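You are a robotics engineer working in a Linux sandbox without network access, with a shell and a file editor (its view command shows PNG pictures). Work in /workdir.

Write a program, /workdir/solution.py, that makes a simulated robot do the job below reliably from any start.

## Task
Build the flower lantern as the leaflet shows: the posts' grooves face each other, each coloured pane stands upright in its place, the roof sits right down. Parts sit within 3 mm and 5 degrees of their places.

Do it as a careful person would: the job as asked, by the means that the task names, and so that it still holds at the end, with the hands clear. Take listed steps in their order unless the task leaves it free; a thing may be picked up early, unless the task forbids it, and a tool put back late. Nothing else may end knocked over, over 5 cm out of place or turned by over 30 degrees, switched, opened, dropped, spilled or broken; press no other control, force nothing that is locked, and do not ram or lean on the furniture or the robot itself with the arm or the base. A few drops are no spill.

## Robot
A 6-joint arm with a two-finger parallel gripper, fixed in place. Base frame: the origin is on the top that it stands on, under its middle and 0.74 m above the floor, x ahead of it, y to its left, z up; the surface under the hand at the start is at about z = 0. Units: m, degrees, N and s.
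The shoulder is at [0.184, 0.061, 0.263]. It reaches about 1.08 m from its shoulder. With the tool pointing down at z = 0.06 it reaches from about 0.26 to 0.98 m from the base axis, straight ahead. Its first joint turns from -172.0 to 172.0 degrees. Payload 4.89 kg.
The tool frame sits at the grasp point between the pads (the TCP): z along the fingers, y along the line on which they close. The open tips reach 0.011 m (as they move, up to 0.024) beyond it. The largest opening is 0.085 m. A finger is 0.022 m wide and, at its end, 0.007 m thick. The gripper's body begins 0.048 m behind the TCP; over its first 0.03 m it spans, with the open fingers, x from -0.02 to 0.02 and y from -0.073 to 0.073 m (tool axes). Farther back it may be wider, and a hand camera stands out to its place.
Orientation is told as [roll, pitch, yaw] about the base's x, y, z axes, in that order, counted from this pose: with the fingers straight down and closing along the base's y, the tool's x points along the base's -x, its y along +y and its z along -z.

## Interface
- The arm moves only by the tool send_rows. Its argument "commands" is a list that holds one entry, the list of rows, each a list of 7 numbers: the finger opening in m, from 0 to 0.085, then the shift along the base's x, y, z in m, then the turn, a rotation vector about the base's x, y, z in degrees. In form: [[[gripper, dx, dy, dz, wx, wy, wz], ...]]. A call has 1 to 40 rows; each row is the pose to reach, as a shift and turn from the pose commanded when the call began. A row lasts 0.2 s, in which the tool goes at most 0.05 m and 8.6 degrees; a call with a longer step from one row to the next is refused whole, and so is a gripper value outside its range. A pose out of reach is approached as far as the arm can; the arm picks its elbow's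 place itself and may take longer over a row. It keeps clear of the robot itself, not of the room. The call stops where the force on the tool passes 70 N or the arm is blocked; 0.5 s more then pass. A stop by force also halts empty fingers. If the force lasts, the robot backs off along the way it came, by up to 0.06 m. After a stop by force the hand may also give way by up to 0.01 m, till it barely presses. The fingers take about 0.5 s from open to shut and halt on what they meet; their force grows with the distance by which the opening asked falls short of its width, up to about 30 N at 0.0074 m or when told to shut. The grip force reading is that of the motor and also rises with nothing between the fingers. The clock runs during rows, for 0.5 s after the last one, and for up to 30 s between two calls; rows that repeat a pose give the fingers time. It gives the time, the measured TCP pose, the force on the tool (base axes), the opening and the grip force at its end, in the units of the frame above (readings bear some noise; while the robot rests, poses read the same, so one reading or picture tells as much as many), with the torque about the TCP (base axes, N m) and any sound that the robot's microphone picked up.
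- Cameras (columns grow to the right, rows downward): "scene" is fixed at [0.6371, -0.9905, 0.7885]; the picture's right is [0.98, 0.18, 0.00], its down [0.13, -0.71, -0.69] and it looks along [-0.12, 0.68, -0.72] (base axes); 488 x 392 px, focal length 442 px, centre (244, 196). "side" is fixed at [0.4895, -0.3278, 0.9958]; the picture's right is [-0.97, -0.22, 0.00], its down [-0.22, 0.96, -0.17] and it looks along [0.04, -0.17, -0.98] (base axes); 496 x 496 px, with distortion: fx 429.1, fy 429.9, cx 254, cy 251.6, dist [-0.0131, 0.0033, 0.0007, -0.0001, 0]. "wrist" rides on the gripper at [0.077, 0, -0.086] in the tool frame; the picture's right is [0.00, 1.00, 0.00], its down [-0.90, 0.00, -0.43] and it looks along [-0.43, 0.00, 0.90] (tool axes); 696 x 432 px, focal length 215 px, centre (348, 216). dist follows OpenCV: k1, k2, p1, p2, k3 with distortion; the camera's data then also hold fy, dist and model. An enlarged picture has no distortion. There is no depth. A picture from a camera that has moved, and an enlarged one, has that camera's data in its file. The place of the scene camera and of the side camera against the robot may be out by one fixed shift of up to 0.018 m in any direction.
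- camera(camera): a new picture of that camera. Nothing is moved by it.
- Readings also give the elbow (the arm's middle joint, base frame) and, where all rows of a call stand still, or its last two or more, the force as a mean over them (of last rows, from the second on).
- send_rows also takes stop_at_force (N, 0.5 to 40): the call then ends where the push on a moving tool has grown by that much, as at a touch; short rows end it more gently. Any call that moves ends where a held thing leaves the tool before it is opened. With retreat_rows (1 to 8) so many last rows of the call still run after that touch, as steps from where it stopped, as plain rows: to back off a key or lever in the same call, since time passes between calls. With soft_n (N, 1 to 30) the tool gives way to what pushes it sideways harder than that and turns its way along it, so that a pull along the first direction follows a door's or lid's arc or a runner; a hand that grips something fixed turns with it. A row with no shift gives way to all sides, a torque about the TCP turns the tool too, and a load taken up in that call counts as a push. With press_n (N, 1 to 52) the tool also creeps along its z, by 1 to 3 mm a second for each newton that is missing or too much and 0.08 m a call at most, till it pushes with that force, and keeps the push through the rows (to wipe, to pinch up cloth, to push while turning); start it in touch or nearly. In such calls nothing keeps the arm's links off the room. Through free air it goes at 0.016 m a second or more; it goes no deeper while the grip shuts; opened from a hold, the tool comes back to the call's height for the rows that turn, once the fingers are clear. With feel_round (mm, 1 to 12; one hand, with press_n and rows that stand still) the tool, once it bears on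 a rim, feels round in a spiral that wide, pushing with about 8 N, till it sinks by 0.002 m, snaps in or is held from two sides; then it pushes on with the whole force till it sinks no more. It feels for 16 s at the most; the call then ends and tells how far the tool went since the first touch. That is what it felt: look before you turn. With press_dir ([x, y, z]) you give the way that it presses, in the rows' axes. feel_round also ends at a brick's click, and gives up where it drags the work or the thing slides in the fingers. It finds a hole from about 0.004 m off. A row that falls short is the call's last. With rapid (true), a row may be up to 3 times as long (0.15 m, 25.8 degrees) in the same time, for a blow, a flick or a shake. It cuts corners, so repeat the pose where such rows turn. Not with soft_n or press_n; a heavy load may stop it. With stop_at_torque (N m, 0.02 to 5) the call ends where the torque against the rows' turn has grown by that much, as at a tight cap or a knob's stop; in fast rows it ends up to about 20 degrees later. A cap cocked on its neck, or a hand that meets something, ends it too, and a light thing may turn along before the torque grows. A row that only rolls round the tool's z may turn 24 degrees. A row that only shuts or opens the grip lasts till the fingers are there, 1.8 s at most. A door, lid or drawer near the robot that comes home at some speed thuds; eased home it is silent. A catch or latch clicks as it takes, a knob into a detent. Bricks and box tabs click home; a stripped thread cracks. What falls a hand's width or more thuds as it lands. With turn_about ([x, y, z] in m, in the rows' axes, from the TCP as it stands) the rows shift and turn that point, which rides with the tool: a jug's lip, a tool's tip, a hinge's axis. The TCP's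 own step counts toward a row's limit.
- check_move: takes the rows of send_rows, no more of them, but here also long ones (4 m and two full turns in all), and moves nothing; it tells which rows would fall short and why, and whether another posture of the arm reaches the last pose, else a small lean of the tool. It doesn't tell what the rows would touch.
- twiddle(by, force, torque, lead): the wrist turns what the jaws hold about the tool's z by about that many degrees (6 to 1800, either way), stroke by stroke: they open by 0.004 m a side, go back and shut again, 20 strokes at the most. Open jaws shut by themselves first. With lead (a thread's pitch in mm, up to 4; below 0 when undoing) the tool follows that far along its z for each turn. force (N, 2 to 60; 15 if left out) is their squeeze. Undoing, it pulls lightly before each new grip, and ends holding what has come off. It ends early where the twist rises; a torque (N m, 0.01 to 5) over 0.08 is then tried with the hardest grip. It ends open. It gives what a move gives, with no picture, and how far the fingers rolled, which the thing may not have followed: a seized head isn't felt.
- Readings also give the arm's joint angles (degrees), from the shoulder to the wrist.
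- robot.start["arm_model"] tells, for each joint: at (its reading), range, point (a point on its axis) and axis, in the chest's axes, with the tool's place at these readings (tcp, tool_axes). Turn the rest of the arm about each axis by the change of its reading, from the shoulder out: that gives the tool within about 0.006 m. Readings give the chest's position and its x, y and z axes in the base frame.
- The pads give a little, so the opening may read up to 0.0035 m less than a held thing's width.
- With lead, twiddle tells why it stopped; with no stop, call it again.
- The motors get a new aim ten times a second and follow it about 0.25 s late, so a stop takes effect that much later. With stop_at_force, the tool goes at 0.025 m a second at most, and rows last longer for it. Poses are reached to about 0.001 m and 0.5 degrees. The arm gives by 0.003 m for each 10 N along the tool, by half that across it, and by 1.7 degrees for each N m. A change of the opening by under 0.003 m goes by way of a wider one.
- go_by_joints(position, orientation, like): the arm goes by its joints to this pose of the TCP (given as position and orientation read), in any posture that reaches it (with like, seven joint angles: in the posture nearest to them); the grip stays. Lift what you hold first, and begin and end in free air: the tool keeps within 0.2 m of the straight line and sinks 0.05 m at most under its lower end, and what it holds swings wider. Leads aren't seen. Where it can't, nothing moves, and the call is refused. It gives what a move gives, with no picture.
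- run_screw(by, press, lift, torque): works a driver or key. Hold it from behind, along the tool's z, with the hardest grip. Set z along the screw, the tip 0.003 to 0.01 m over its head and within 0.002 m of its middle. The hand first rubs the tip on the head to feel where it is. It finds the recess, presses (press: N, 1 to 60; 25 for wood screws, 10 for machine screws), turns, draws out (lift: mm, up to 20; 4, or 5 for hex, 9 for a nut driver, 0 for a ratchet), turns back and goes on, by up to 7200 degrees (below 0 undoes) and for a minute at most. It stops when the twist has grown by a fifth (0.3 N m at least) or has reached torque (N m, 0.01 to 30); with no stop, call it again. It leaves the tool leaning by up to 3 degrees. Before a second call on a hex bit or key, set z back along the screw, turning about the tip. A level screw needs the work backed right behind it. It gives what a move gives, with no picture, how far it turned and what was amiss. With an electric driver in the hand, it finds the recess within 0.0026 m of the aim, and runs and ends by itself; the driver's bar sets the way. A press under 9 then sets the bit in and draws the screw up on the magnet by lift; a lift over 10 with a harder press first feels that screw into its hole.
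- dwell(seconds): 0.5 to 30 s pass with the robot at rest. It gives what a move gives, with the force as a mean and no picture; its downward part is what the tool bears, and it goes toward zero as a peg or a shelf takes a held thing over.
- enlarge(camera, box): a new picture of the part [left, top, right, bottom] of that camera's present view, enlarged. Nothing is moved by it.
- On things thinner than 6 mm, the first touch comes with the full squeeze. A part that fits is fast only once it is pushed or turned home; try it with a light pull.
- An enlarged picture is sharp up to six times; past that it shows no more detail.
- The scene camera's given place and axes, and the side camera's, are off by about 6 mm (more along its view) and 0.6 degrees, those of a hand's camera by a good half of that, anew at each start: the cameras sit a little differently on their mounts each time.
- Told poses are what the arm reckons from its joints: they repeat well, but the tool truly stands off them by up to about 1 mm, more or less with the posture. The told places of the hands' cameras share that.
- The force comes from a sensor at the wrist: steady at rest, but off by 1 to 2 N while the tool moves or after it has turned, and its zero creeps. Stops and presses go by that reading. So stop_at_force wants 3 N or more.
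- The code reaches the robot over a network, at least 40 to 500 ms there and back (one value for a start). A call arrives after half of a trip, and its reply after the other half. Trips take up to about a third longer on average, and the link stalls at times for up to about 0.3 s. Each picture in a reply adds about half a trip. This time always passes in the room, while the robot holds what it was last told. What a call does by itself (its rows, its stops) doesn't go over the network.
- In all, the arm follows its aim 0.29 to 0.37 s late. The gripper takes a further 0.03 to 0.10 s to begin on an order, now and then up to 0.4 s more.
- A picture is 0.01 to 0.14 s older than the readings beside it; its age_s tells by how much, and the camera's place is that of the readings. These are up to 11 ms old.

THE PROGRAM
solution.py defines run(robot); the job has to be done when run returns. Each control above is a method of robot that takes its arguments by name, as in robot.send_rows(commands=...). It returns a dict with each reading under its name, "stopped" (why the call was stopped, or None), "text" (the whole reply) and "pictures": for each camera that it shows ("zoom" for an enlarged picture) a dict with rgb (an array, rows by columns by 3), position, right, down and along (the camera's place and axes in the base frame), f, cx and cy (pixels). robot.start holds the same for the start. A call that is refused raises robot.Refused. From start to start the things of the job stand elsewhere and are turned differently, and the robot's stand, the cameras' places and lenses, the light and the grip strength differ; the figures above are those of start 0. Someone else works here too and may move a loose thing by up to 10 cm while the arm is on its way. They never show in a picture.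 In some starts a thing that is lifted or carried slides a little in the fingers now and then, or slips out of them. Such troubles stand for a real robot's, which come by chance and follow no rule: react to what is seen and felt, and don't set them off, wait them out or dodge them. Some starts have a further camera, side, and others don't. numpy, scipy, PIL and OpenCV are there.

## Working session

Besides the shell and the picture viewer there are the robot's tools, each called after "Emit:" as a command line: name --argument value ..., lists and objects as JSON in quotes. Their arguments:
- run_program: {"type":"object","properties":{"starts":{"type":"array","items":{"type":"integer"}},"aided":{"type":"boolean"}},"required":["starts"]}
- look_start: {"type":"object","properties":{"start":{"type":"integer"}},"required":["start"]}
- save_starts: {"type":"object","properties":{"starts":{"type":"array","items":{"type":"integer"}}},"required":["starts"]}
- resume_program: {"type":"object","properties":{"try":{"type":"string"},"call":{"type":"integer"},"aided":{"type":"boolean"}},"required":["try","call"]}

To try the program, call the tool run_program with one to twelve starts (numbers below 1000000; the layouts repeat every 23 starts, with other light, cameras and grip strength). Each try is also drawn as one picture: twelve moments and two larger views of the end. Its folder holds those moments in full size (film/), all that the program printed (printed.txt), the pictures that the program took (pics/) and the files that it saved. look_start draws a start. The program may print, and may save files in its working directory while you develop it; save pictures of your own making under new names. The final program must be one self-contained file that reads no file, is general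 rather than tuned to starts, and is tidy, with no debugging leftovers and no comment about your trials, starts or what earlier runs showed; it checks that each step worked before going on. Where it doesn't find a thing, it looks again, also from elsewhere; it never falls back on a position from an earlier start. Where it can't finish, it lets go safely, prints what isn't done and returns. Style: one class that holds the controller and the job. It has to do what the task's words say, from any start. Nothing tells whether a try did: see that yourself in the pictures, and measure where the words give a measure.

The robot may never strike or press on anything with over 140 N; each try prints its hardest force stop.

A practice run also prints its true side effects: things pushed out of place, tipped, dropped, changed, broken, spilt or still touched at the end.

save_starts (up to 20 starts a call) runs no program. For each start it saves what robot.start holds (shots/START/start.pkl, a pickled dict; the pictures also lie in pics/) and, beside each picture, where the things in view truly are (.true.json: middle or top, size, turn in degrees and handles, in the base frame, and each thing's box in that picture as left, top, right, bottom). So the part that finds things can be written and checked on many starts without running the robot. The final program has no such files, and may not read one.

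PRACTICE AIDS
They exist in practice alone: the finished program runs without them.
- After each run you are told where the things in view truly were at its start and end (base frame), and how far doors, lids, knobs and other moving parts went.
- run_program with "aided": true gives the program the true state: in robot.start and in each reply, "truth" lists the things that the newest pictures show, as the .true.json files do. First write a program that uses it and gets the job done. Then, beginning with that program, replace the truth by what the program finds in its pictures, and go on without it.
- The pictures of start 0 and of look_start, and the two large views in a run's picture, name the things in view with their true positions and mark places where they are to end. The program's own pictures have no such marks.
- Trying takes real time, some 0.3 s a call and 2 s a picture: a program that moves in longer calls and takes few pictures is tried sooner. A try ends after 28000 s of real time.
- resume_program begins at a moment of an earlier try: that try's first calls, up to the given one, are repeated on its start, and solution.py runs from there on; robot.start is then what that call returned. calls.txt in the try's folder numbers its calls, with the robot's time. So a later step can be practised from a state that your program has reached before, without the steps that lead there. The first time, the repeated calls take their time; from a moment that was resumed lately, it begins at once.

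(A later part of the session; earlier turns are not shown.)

Emit:
run_program --starts '[353,354,355,356,357,358,359,360,361,362,363,364]'

```text
start 353: the program ran to its end; ended at 495 s after 332 calls; force stops 0; side effects: none; picture: runs/028_start353/film.png
truly, at the start (base frame, m): lantern post middle [0.335, -0.252, 0.08], turned 45.0 degrees; lantern post middle [0.378, -0.294, 0.08], turned -45.0 degrees; lantern post middle [0.381, -0.206, 0.08], turned -135.0 degrees; lantern post middle [0.424, -0.248, 0.08], turned 135.0 degrees; pink flower pane middle [0.717, -0.492, 0.067], turned -45.0 degrees; yellow flower pane middle [0.639, -0.57, 0.067], turned -45.0 degrees; green flower pane middle [0.756, -0.453, 0.067], turned -45.0 degrees; blue flower pane middle [0.678, -0.531, 0.067], turned -45.0 degrees; battery candle middle [0.609, -0.635, 0.028], turned 95.0 degrees; lantern roof middle [0.517, -0.204, 0.038], turned -45.0 degrees; lantern leaflet middle [0.744, -0.136, 0.133], turned -44.0 degrees; lantern base middle [0.526, -0.393, 0.029], turned -45.0 degrees; lantern work board middle [0.565, -0.354, 0.017], turned -45.0 degrees
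truly, at the end (base frame, m): lantern post middle [0.526, -0.454, 0.095], turned 45.0 degrees; lantern post middle [0.465, -0.393, 0.095], turned -45.0 degrees; lantern post middle [0.526, -0.332, 0.095], turned -135.0 degrees; lantern post middle [0.587, -0.393, 0.095], turned 135.0 degrees; pink flower pane middle [0.495, -0.423, 0.098], turned -45.0 degrees; yellow flower pane middle [0.557, -0.423, 0.098], turned -135.0 degrees; green flower pane middle [0.556, -0.362, 0.098], turned -45.0 degrees; blue flower pane middle [0.496, -0.362, 0.098], turned -135.0 degrees; battery candle middle [0.526, -0.393, 0.067], turned 94.0 degrees; lantern roof middle [0.526, -0.392, 0.182], turned -45.0 degrees; lantern base middle [0.526, -0.393, 0.029], turned -45.0 degrees; lantern work board middle [0.565, -0.354, 0.017], turned -45.0 degrees
blue pane: it slipped out of the fingers
The lantern is built.

start 354: the program ran to its end; ended at 499 s after 306 calls; force stops 0; side effects: none; picture: runs/028_start354/film.png
truly, at the start (base frame, m): lantern post middle [0.3, -0.358, 0.08], turned 45.0 degrees; lantern post middle [0.342, -0.4, 0.08], turned -45.0 degrees; lantern post middle [0.346, -0.312, 0.08], turned -135.0 degrees; lantern post middle [0.388, -0.354, 0.08], turned 135.0 degrees; pink flower pane middle [0.682, -0.598, 0.067], turned -45.0 degrees; yellow flower pane middle [0.604, -0.676, 0.067], turned -45.0 degrees; green flower pane middle [0.721, -0.559, 0.067], turned -45.0 degrees; blue flower pane middle [0.643, -0.637, 0.067], turned -45.0 degrees; battery candle middle [0.63, -0.486, 0.033], turned 41.0 degrees; lantern roof middle [0.43, -0.263, 0.038], turned -33.0 degrees; lantern leaflet middle [0.729, -0.259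, 0.133], turned -44.0 degrees
truly, at the end (base frame, m): lantern post middle [0.491, -0.56, 0.095], turned 45.0 degrees; lantern post middle [0.43, -0.499, 0.095], turned -45.0 degrees; lantern post middle [0.491, -0.438, 0.095], turned -135.0 degrees; lantern post middle [0.552, -0.499, 0.095], turned 135.0 degrees; pink flower pane middle [0.46, -0.53, 0.098], turned -45.0 degrees; yellow flower pane middle [0.522, -0.529, 0.098], turned -135.0 degrees; green flower pane middle [0.521, -0.469, 0.098], turned -45.0 degrees; blue flower pane middle [0.461, -0.468, 0.098], turned -135.0 degrees; battery candle middle [0.491, -0.499, 0.067], turned 42.0 degrees; lantern roof middle [0.491, -0.499, 0.182], turned -44.0 degrees; lantern base middle [0.491, -0.499, 0.029], turned -45.0 degrees; lantern work board middle [0.53, -0.46, 0.017], turned -45.0 degrees
The lantern is built.

start 355: the program ran to its end; ended at 630 s after 307 calls; force stops 0; side effects: none; picture: runs/028_start355/film.png
truly, at the start (base frame, m): lantern post middle [0.3, -0.429, 0.08], turned 45.0 degrees; lantern post middle [0.342, -0.471, 0.08], turned -45.0 degrees; lantern post middle [0.346, -0.383, 0.08], turned -135.0 degrees; lantern post middle [0.388, -0.425, 0.08], turned 135.0 degrees; pink flower pane middle [0.682, -0.669, 0.067], turned -45.0 degrees; yellow flower pane middle [0.604, -0.747, 0.067], turned -45.0 degrees; green flower pane middle [0.721, -0.63, 0.067], turned -45.0 degrees; blue flower pane middle [0.643, -0.708, 0.067], turned -45.0 degrees; battery candle middle [0.613, -0.459, 0.033], turned -11.0 degrees; lantern roof middle [0.482, -0.381, 0.038], turned -45.0 degrees
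truly, at the end (base frame, m): lantern post middle [0.491, -0.631, 0.095], turned 45.0 degrees; lantern post middle [0.43, -0.57, 0.095], turned -45.0 degrees; lantern post middle [0.491, -0.509, 0.095], turned -135.0 degrees; lantern post middle [0.551, -0.57, 0.095], turned 135.0 degrees; pink flower pane middle [0.46, -0.6, 0.098], turned -45.0 degrees; yellow flower pane middle [0.521, -0.6, 0.098], turned -135.0 degrees; green flower pane middle [0.521, -0.54, 0.098], turned -45.0 degrees; blue flower pane middle [0.461, -0.539, 0.098], turned -135.0 degrees; battery candle middle [0.49, -0.57, 0.067], turned 4.0 degrees; lantern roof middle [0.491, -0.57, 0.182], turned -45.0 degrees; lantern base middle [0.491, -0.57, 0.029], turned -45.0 degrees; lantern work board middle [0.53, -0.531, 0.017], turned -45.0 degrees
The lantern is built.

start 356: the program ran to its end; ended at 480 s after 306 calls; force stops 0; side effects: none; picture: runs/028_start356/film.png
truly, at the start (base frame, m): lantern post middle [0.3, -0.429, 0.08], turned 45.0 degrees; lantern post middle [0.342, -0.471, 0.08], turned -45.0 degrees; lantern post middle [0.346, -0.383, 0.08], turned -135.0 degrees; lantern post middle [0.388, -0.425, 0.08], turned 135.0 degrees; pink flower pane middle [0.682, -0.669, 0.067], turned -45.0 degrees; yellow flower pane middle [0.604, -0.747, 0.067], turned -45.0 degrees; green flower pane middle [0.721, -0.63, 0.067], turned -45.0 degrees; blue flower pane middle [0.643, -0.708, 0.067], turned -45.0 degrees; battery candle middle [0.601, -0.622, 0.033], turned 147.0 degrees; lantern roof middle [0.445, -0.345, 0.038], turned 37.0 degrees
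truly, at the end (base frame, m): lantern post middle [0.491, -0.631, 0.095], turned 45.0 degrees; lantern post middle [0.43, -0.57, 0.095], turned -45.0 degrees; lantern post middle [0.491, -0.509, 0.095], turned -135.0 degrees; lantern post middle [0.552, -0.57, 0.095], turned 135.0 degrees; pink flower pane middle [0.46, -0.6, 0.098], turned -45.0 degrees; yellow flower pane middle [0.522, -0.6, 0.098], turned -135.0 degrees; green flower pane middle [0.521, -0.539, 0.098], turned -45.0 degrees; blue flower pane middle [0.46, -0.539, 0.098], turned -135.0 degrees; battery candle middle [0.491, -0.571, 0.067], turned 147.0 degrees; lantern roof middle [0.49, -0.57, 0.182], turned 45.0 degrees; lantern base middle [0.491, -0.57, 0.029], turned -45.0 degrees; lantern work board middle [0.53, -0.531, 0.017], turned -45.0 degrees
The lantern is built.

start 357: the program ran to its end; ended at 444 s after 306 calls; force stops 0; side effects: none; picture: runs/028_start357/film.png
truly, at the start (base frame, m): lantern post middle [0.371, -0.287, 0.08], turned 45.0 degrees; lantern post middle [0.413, -0.33, 0.08], turned -45.0 degrees; lantern post middle [0.416, -0.241, 0.08], turned -135.0 degrees; lantern post middle [0.459, -0.284, 0.08], turned 135.0 degrees; pink flower pane middle [0.752, -0.528, 0.067], turned -45.0 degrees; yellow flower pane middle [0.675, -0.605, 0.067], turned -45.0 degrees; green flower pane middle [0.791, -0.489, 0.067], turned -45.0 degrees; blue flower pane middle [0.713, -0.566, 0.067], turned -45.0 degrees; battery candle middle [0.462, -0.487, 0.028], turned 123.0 degrees; lantern roof middle [0.552, -0.24, 0.038], turned -45.0 degrees; lantern leaflet middle [0.798, -0.199, 0.133], turned -44.0 degrees; lantern base middle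 [0.561, -0.429, 0.029], turned -45.0 degrees; lantern work board middle [0.6, -0.39, 0.017], turned -45.0 degrees
truly, at the end (base frame, m): lantern post middle [0.562, -0.489, 0.095], turned 45.0 degrees; lantern post middle [0.501, -0.429, 0.095], turned -45.0 degrees; lantern post middle [0.562, -0.368, 0.095], turned -135.0 degrees; lantern post middle [0.622, -0.428, 0.095], turned 135.0 degrees; pink flower pane middle [0.531, -0.459, 0.098], turned -45.0 degrees; yellow flower pane middle [0.593, -0.459, 0.098], turned -135.0 degrees; green flower pane middle [0.592, -0.398, 0.098], turned -44.0 degrees; blue flower pane middle [0.532, -0.398, 0.098], turned -135.0 degrees; battery candle middle [0.562, -0.429, 0.067], turned 122.0 degrees; lantern roof middle [0.562, -0.429, 0.182], turned -45.0 degrees; lantern base middle [0.562, -0.428, 0.029], turned -45.0 degrees; lantern work board middle [0.6, -0.39, 0.017], turned -45.0 degrees; lantern leaflet middle [0.798, -0.199, 0.133], turned -44.0 degrees
The lantern is built.

start 358: the program ran to its end; ended at 459 s after 310 calls; force stops 0; side effects: none; picture: runs/028_start358/film.png
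truly, at the start (base frame, m): lantern post middle [0.371, -0.216, 0.08], turned 45.0 degrees; lantern post middle [0.413, -0.259, 0.08], turned -45.0 degrees; lantern post middle [0.416, -0.17, 0.08], turned -135.0 degrees; lantern post middle [0.459, -0.213, 0.08], turned 135.0 degrees; pink flower pane middle [0.752, -0.457, 0.067], turned -45.0 degrees; yellow flower pane middle [0.675, -0.535, 0.067], turned -45.0 degrees; green flower pane middle [0.791, -0.418, 0.067], turned -45.0 degrees; blue flower pane middle [0.713, -0.496, 0.067], turned -45.0 degrees; battery candle middle [0.621, -0.578, 0.028], turned -35.0 degrees; lantern roof middle [0.552, -0.169, 0.038], turned -45.0 degrees; lantern base middle [0.561, -0.358, 0.029], turned -45.0 degrees; lantern work board middle [0.6, -0.319, 0.017], turned -45.0 degrees
truly, at the end (base frame, m): lantern post middle [0.562, -0.419, 0.095], turned 45.0 degrees; lantern post middle [0.501, -0.358, 0.095], turned -45.0 degrees; lantern post middle [0.562, -0.297, 0.095], turned -135.0 degrees; lantern post middle [0.622, -0.358, 0.095], turned 135.0 degrees; pink flower pane middle [0.53, -0.388, 0.098], turned -45.0 degrees; yellow flower pane middle [0.592, -0.388, 0.098], turned -135.0 degrees; green flower pane middle [0.592, -0.327, 0.098], turned -45.0 degrees; blue flower pane middle [0.532, -0.327, 0.098], turned -135.0 degrees; battery candle middle [0.561, -0.357, 0.067], turned -34.0 degrees; lantern roof middle [0.562, -0.357, 0.182], turned -45.0 degrees; lantern base middle [0.561, -0.358, 0.029], turned -45.0 degrees; lantern work board middle [0.6, -0.319, 0.017], turned -45.0 degrees
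The lantern is built.

start 359: the program ran to its end; ended at 625 s after 343 calls; force stops 0; side effects: none; picture: runs/028_start359/film.png
truly, at the start (base frame, m): lantern post middle [0.371, -0.287, 0.08], turned 45.0 degrees; lantern post middle [0.413, -0.33, 0.08], turned -45.0 degrees; lantern post middle [0.416, -0.241, 0.08], turned -135.0 degrees; lantern post middle [0.459, -0.284, 0.08], turned 135.0 degrees; pink flower pane middle [0.752, -0.528, 0.067], turned -45.0 degrees; yellow flower pane middle [0.675, -0.605, 0.067], turned -45.0 degrees; green flower pane middle [0.791, -0.489, 0.067], turned -45.0 degrees; blue flower pane middle [0.713, -0.566, 0.067], turned -45.0 degrees; battery candle middle [0.374, -0.351, 0.033], turned -40.0 degrees; lantern roof middle [0.552, -0.24, 0.038], turned -45.0 degrees; lantern leaflet middle [0.767, -0.157, 0.133], turned -45.0 degrees
truly, at the end (base frame, m): lantern post middle [0.561, -0.49, 0.095], turned 45.0 degrees; lantern post middle [0.5, -0.429, 0.095], turned -45.0 degrees; lantern post middle [0.561, -0.368, 0.095], turned -135.0 degrees; lantern post middle [0.622, -0.429, 0.095], turned 135.0 degrees; pink flower pane middle [0.531, -0.46, 0.098], turned -45.0 degrees; yellow flower pane middle [0.592, -0.46, 0.098], turned -135.0 degrees; green flower pane middle [0.591, -0.399, 0.098], turned -45.0 degrees; blue flower pane middle [0.531, -0.399, 0.098], turned -135.0 degrees; battery candle middle [0.561, -0.429, 0.067], turned -100.0 degrees; lantern roof middle [0.561, -0.429, 0.182], turned -45.0 degrees; lantern base middle [0.561, -0.429, 0.029], turned -45.0 degrees; lantern work board middle [0.6, -0.39, 0.017], turned -45.0 degrees
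The lantern is built.

start 360: the program ran to its end; ended at 493 s after 312 calls; force stops 0; side effects: none; picture: runs/028_start360/film.png
truly, at the start (base frame, m): lantern post middle [0.3, -0.358, 0.08], turned 45.0 degrees; lantern post middle [0.342, -0.4, 0.08], turned -45.0 degrees; lantern post middle [0.346, -0.312, 0.08], turned -135.0 degrees; lantern post middle [0.388, -0.354, 0.08], turned 135.0 degrees; pink flower pane middle [0.682, -0.598, 0.067], turned -45.0 degrees; yellow flower pane middle [0.604, -0.676, 0.067], turned -45.0 degrees; green flower pane middle [0.721, -0.559, 0.067], turned -45.0 degrees; blue flower pane middle [0.643, -0.637, 0.067], turned -45.0 degrees; battery candle middle [0.684, -0.716, 0.033], turned 168.0 degrees; lantern roof middle [0.482, -0.31, 0.038], turned -45.0 degrees
truly, at the end (base frame, m): lantern post middle [0.491, -0.56, 0.095], turned 45.0 degrees; lantern post middle [0.43, -0.499, 0.095], turned -45.0 degrees; lantern post middle [0.491, -0.438, 0.095], turned -135.0 degrees; lantern post middle [0.551, -0.499, 0.095], turned 135.0 degrees; pink flower pane middle [0.461, -0.53, 0.098], turned -45.0 degrees; yellow flower pane middle [0.522, -0.529, 0.098], turned -135.0 degrees; green flower pane middle [0.521, -0.469, 0.098], turned -45.0 degrees; blue flower pane middle [0.46, -0.468, 0.098], turned -135.0 degrees; battery candle middle [0.491, -0.5, 0.067], turned 168.0 degrees; lantern roof middle [0.491, -0.499, 0.182], turned -45.0 degrees; lantern base middle [0.491, -0.499, 0.029], turned -45.0 degrees; lantern work board middle [0.53, -0.46, 0.017], turned -45.0 degrees; lantern leaflet middle [0.722, -0.269, 0.133], turned -45.0 degrees
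The lantern is built.

start 361: the program ran to its end; ended at 488 s after 307 calls; force stops 0; side effects: none; picture: runs/028_start361/film.png
truly, at the start (base frame, m): lantern post middle [0.264, -0.393, 0.08], turned 45.0 degrees; lantern post middle [0.307, -0.436, 0.08], turned -45.0 degrees; lantern post middle [0.31, -0.347, 0.08], turned -135.0 degrees; lantern post middle [0.353, -0.39, 0.08], turned 135.0 degrees; pink flower pane middle [0.646, -0.634, 0.067], turned -45.0 degrees; yellow flower pane middle [0.568, -0.711, 0.067], turned -45.0 degrees; green flower pane middle [0.685, -0.595, 0.067], turned -45.0 degrees; blue flower pane middle [0.607, -0.672, 0.067], turned -45.0 degrees; battery candle middle [0.677, -0.53, 0.033], turned -64.0 degrees; lantern roof middle [0.446, -0.346, 0.038], turned -45.0 degrees; lantern base middle [0.455, -0.535, 0.029], turned -45.0 degrees; lantern work board middle [0.494, -0.496, 0.017], turned -45.0 degrees
truly, at the end (base frame, m): lantern post middle [0.455, -0.596, 0.095], turned 45.0 degrees; lantern post middle [0.395, -0.535, 0.095], turned -45.0 degrees; lantern post middle [0.456, -0.474, 0.095], turned -135.0 degrees; lantern post middle [0.516, -0.535, 0.095], turned 135.0 degrees; pink flower pane middle [0.425, -0.565, 0.098], turned -45.0 degrees; yellow flower pane middle [0.487, -0.565, 0.098], turned -135.0 degrees; green flower pane middle [0.486, -0.504, 0.098], turned -45.0 degrees; blue flower pane middle [0.426, -0.504, 0.098], turned -135.0 degrees; battery candle middle [0.456, -0.534, 0.067], turned -65.0 degrees; lantern roof middle [0.455, -0.535, 0.182], turned -45.0 degrees; lantern base middle [0.455, -0.535, 0.029], turned -45.0 degrees; lantern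 work board middle [0.494, -0.496, 0.017], turned -45.0 degrees; lantern leaflet middle [0.747, -0.355, 0.133], turned -47.0 degrees
The lantern is built.

start 362: the program ran to its end; ended at 448 s after 309 calls; force stops 0; side effects: none; picture: runs/028_start362/film.png
truly, at the start (base frame, m): lantern post middle [0.3, -0.358, 0.08], turned 45.0 degrees; lantern post middle [0.342, -0.4, 0.08], turned -45.0 degrees; lantern post middle [0.346, -0.312, 0.08], turned -135.0 degrees; lantern post middle [0.388, -0.354, 0.08], turned 135.0 degrees; pink flower pane middle [0.682, -0.598, 0.067], turned -45.0 degrees; yellow flower pane middle [0.604, -0.676, 0.067], turned -45.0 degrees; green flower pane middle [0.721, -0.559, 0.067], turned -45.0 degrees; blue flower pane middle [0.643, -0.637, 0.067], turned -45.0 degrees; battery candle middle [0.562, -0.397, 0.033], turned 164.0 degrees; lantern roof middle [0.482, -0.31, 0.038], turned -45.0 degrees; lantern leaflet middle [0.661, -0.213, 0.133], turned -46.0 degrees
truly, at the end (base frame, m): lantern post middle [0.491, -0.56, 0.095], turned 45.0 degrees; lantern post middle [0.43, -0.499, 0.095], turned -45.0 degrees; lantern post middle [0.491, -0.438, 0.095], turned -135.0 degrees; lantern post middle [0.552, -0.499, 0.095], turned 135.0 degrees; pink flower pane middle [0.46, -0.529, 0.098], turned -45.0 degrees; yellow flower pane middle [0.522, -0.53, 0.098], turned -135.0 degrees; green flower pane middle [0.521, -0.468, 0.098], turned -45.0 degrees; blue flower pane middle [0.461, -0.469, 0.098], turned -135.0 degrees; battery candle middle [0.491, -0.499, 0.067], turned 164.0 degrees; lantern roof middle [0.491, -0.499, 0.182], turned -45.0 degrees; lantern base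 middle [0.491, -0.499, 0.029], turned -45.0 degrees; lantern work board middle [0.53, -0.46, 0.017], turned -45.0 degrees
The lantern is built.

start 363: the program ran to its end; ended at 452 s after 307 calls; force stops 0; side effects: none; picture: runs/028_start363/film.png
truly, at the start (base frame, m): lantern post middle [0.335, -0.322, 0.08], turned 45.0 degrees; lantern post middle [0.378, -0.365, 0.08], turned -45.0 degrees; lantern post middle [0.381, -0.276, 0.08], turned -135.0 degrees; lantern post middle [0.424, -0.319, 0.08], turned 135.0 degrees; pink flower pane middle [0.717, -0.563, 0.067], turned -45.0 degrees; yellow flower pane middle [0.639, -0.641, 0.067], turned -45.0 degrees; green flower pane middle [0.756, -0.524, 0.067], turned -45.0 degrees; blue flower pane middle [0.678, -0.602, 0.067], turned -45.0 degrees; battery candle middle [0.494, -0.592, 0.028], turned -67.0 degrees; lantern roof middle [0.517, -0.275, 0.038], turned -45.0 degrees; lantern base middle [0.526, -0.464, 0.029], turned -45.0 degrees; lantern work board middle [0.565, -0.425, 0.017], turned -45.0 degrees; lantern leaflet middle [0.731, -0.194, 0.133], turned -46.0 degrees
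truly, at the end (base frame, m): lantern post middle [0.526, -0.525, 0.095], turned 45.0 degrees; lantern post middle [0.465, -0.464, 0.095], turned -45.0 degrees; lantern post middle [0.526, -0.403, 0.095], turned -135.0 degrees; lantern post middle [0.587, -0.464, 0.095], turned 135.0 degrees; pink flower pane middle [0.495, -0.494, 0.098], turned -45.0 degrees; yellow flower pane middle [0.557, -0.494, 0.098], turned -135.0 degrees; green flower pane middle [0.557, -0.434, 0.098], turned -45.0 degrees; blue flower pane middle [0.496, -0.434, 0.098], turned -135.0 degrees; battery candle middle [0.526, -0.464, 0.067], turned -68.0 degrees; lantern roof middle [0.526, -0.465, 0.182], turned -45.0 degrees; lantern base middle [0.526, -0.464, 0.029], turned -45.0 degrees; lantern work board middle [0.565, -0.425, 0.017], turned -45.0 degrees
The lantern is built.

start 364: the program ran to its end; ended at 524 s after 331 calls; force stops 0; side effects: none; picture: runs/028_start364/film.png
truly, at the start (base frame, m): lantern post middle [0.335, -0.393, 0.08], turned 45.0 degrees; lantern post middle [0.378, -0.436, 0.08], turned -45.0 degrees; lantern post middle [0.381, -0.347, 0.08], turned -135.0 degrees; lantern post middle [0.424, -0.39, 0.08], turned 135.0 degrees; pink flower pane middle [0.717, -0.634, 0.067], turned -45.0 degrees; yellow flower pane middle [0.639, -0.711, 0.067], turned -45.0 degrees; green flower pane middle [0.756, -0.595, 0.067], turned -45.0 degrees; blue flower pane middle [0.678, -0.672, 0.067], turned -45.0 degrees; battery candle middle [0.607, -0.598, 0.033], turned 139.0 degrees; lantern roof middle [0.517, -0.346, 0.038], turned -45.0 degrees; lantern leaflet middle [0.759, -0.287, 0.133], turned -45.0 degrees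; lantern base middle [0.526, -0.535, 0.029], turned -45.0 degrees; lantern work board middle [0.565, -0.496, 0.017], turned -45.0 degrees
truly, at the end (base frame, m): lantern post middle [0.526, -0.596, 0.095], turned 45.0 degrees; lantern post middle [0.465, -0.535, 0.095], turned -45.0 degrees; lantern post middle [0.526, -0.474, 0.095], turned -135.0 degrees; lantern post middle [0.587, -0.535, 0.095], turned 135.0 degrees; pink flower pane middle [0.496, -0.565, 0.098], turned -45.0 degrees; yellow flower pane middle [0.557, -0.565, 0.098], turned -135.0 degrees; green flower pane middle [0.557, -0.505, 0.098], turned -45.0 degrees; blue flower pane middle [0.496, -0.504, 0.098], turned -135.0 degrees; battery candle middle [0.526, -0.535, 0.067], turned 138.0 degrees; lantern roof middle [0.527, -0.535, 0.182], turned -45.0 degrees; lantern base middle [0.526, -0.535, 0.029], turned -45.0 degrees; lantern work board middle [0.565, -0.496, 0.017], turned -45.0 degrees
roof: it slipped out of the fingers
The lantern is built.
```

View /workdir/runs/028_start364/film.png

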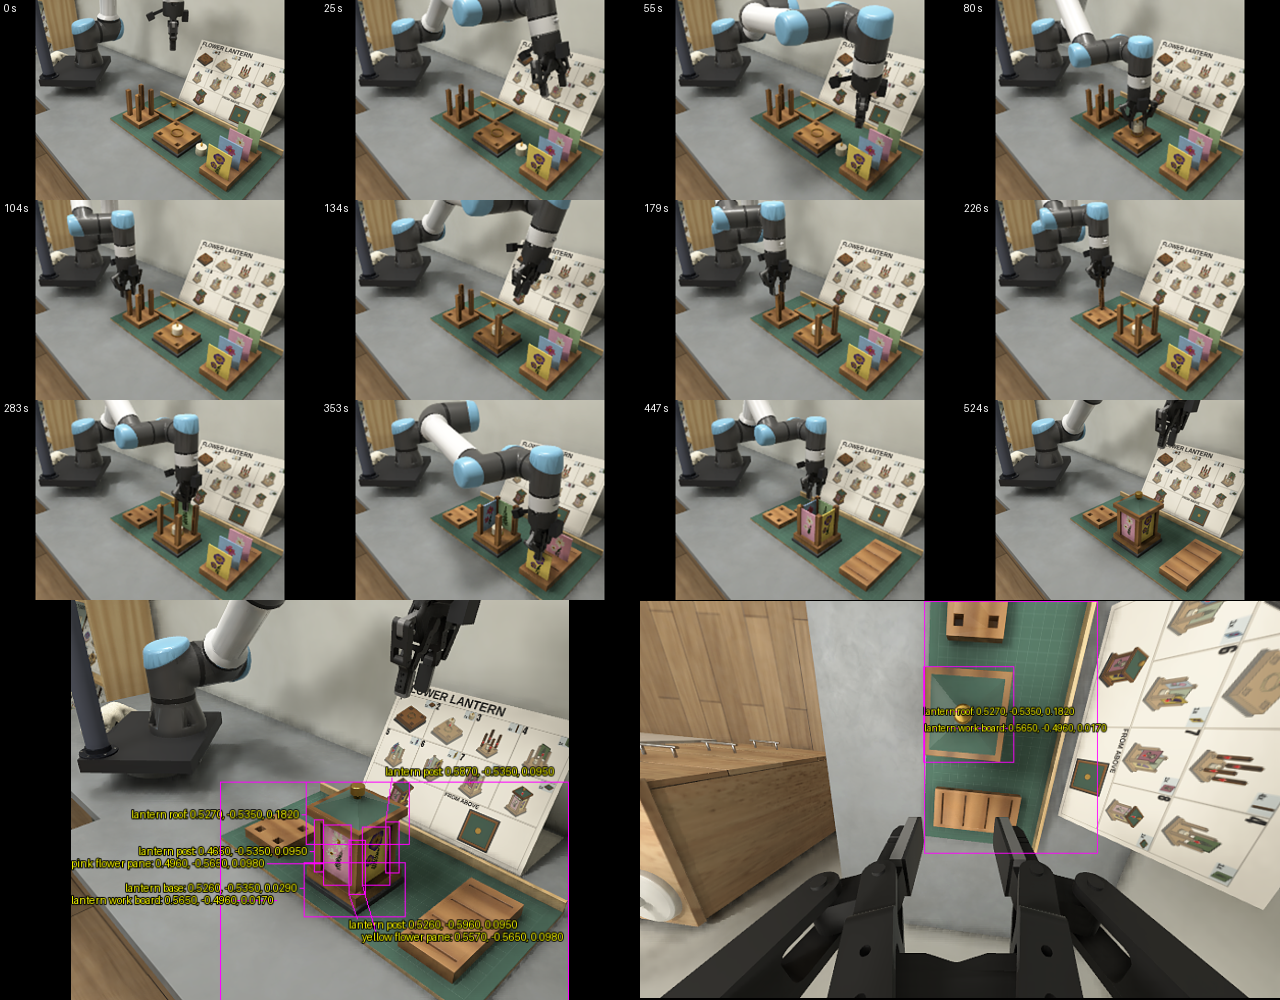

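View /workdir/runs/028_start353/film.png

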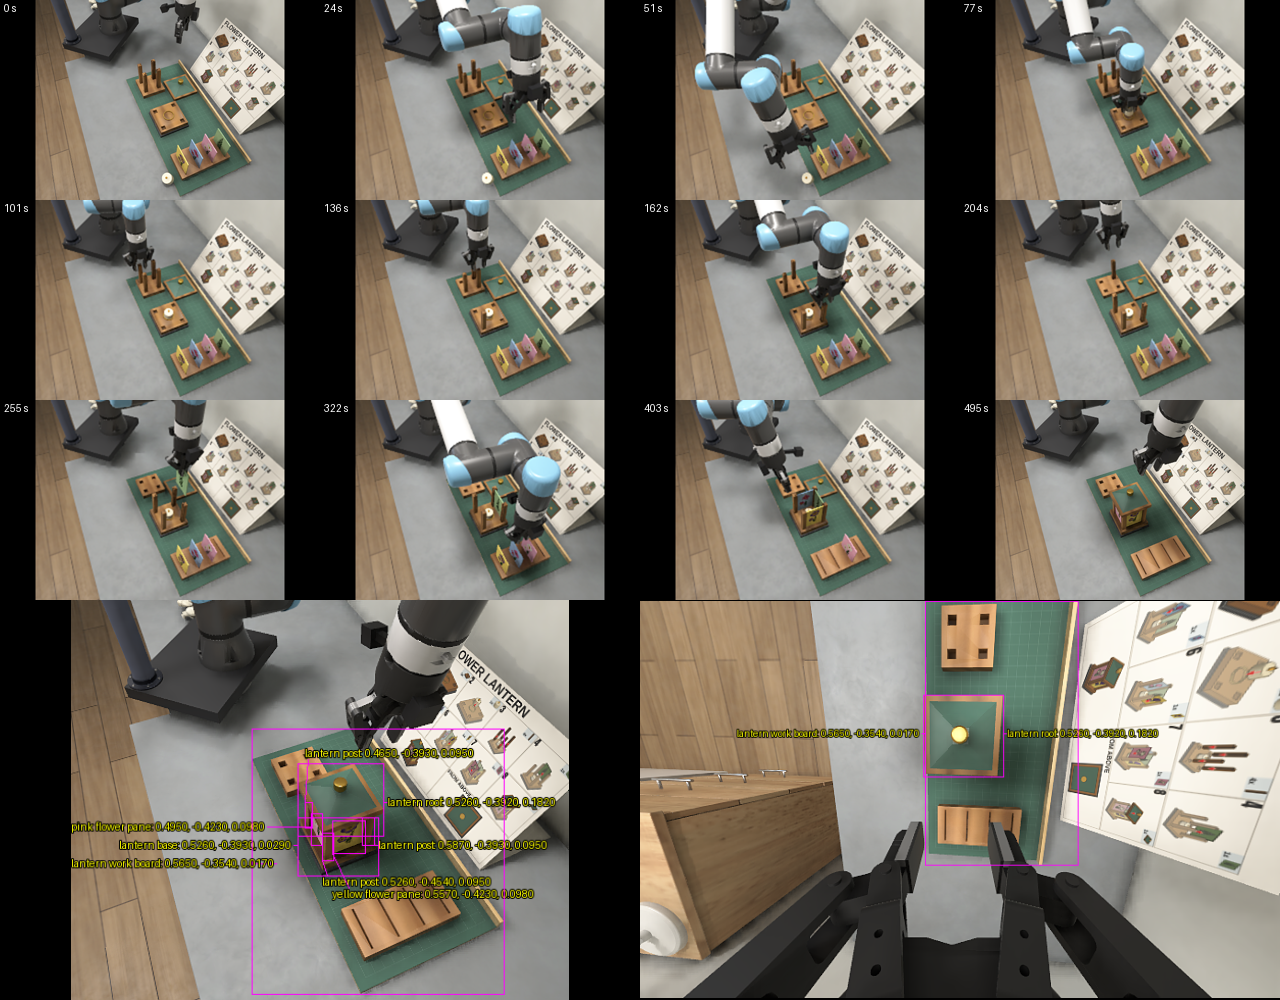

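```bash
cd /workdir; ls runs/028_start364 runs/028_start364/film; cat runs/028_start364/printed.txt; cat dev/stats.py
```

```text
runs/028_start364:
calls.txt
film
film.png
pics
printed.txt
solution.py

runs/028_start364/film:
00_0s.png
01_25s.png
02_55s.png
03_80s.png
04_104s.png
05_134s.png
06_179s.png
07_226s.png
08_283s.png
09_353s.png
10_447s.png
11_524s.png
roof: it slipped out of the fingers
The lantern is built.
"""one line per run: per put the number of checks, the slide; least scores"""
import sys,glob,re
for d in sorted(glob.glob('/workdir/runs/%s*'%sys.argv[1])):
    L=open(d+'/log.txt').read().split('\n');out=[];n=0;base=1;still=1;sits=1;rec=1;g0=0;g=0;msgs=[]
    for l in L:
        w=l.split()
        f=[float(x) for x in re.findall(r'-?\d+\.\d*',l)]
        if len(w)<2: continue
        if w[1]=='pick': n=0;g0=f[3]
        elif w[1]=='check_hold':
            if n==0: base=min(base,f[0])
            n+=1;g=f[4]
        elif w[1]=='put': out.append('%s%d%s'%(w[2][0],n,'(%d)'%(g0-g) if abs(g0-g)>4 else ''))
        elif w[1]=='still_there': still=min(still,f[6])
        elif w[1]=='sits_right': sits=min(sits,max(f[:2])) if 'True' in l else sits; out+=['!'+w[2][0]]*('False' in l)
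        elif w[1]=='recognise' and 'True' in l: rec=min(rec,max(f[6:]))
        elif l[0] not in '# ' and w[0]!='cpu': out.append('<%s>'%l[:34])
    print(d[-6:].strip('start'),'base %.2f still %.2f sits %.2f rec %.2f'%(base,still,sits,rec),' '.join(out))
```

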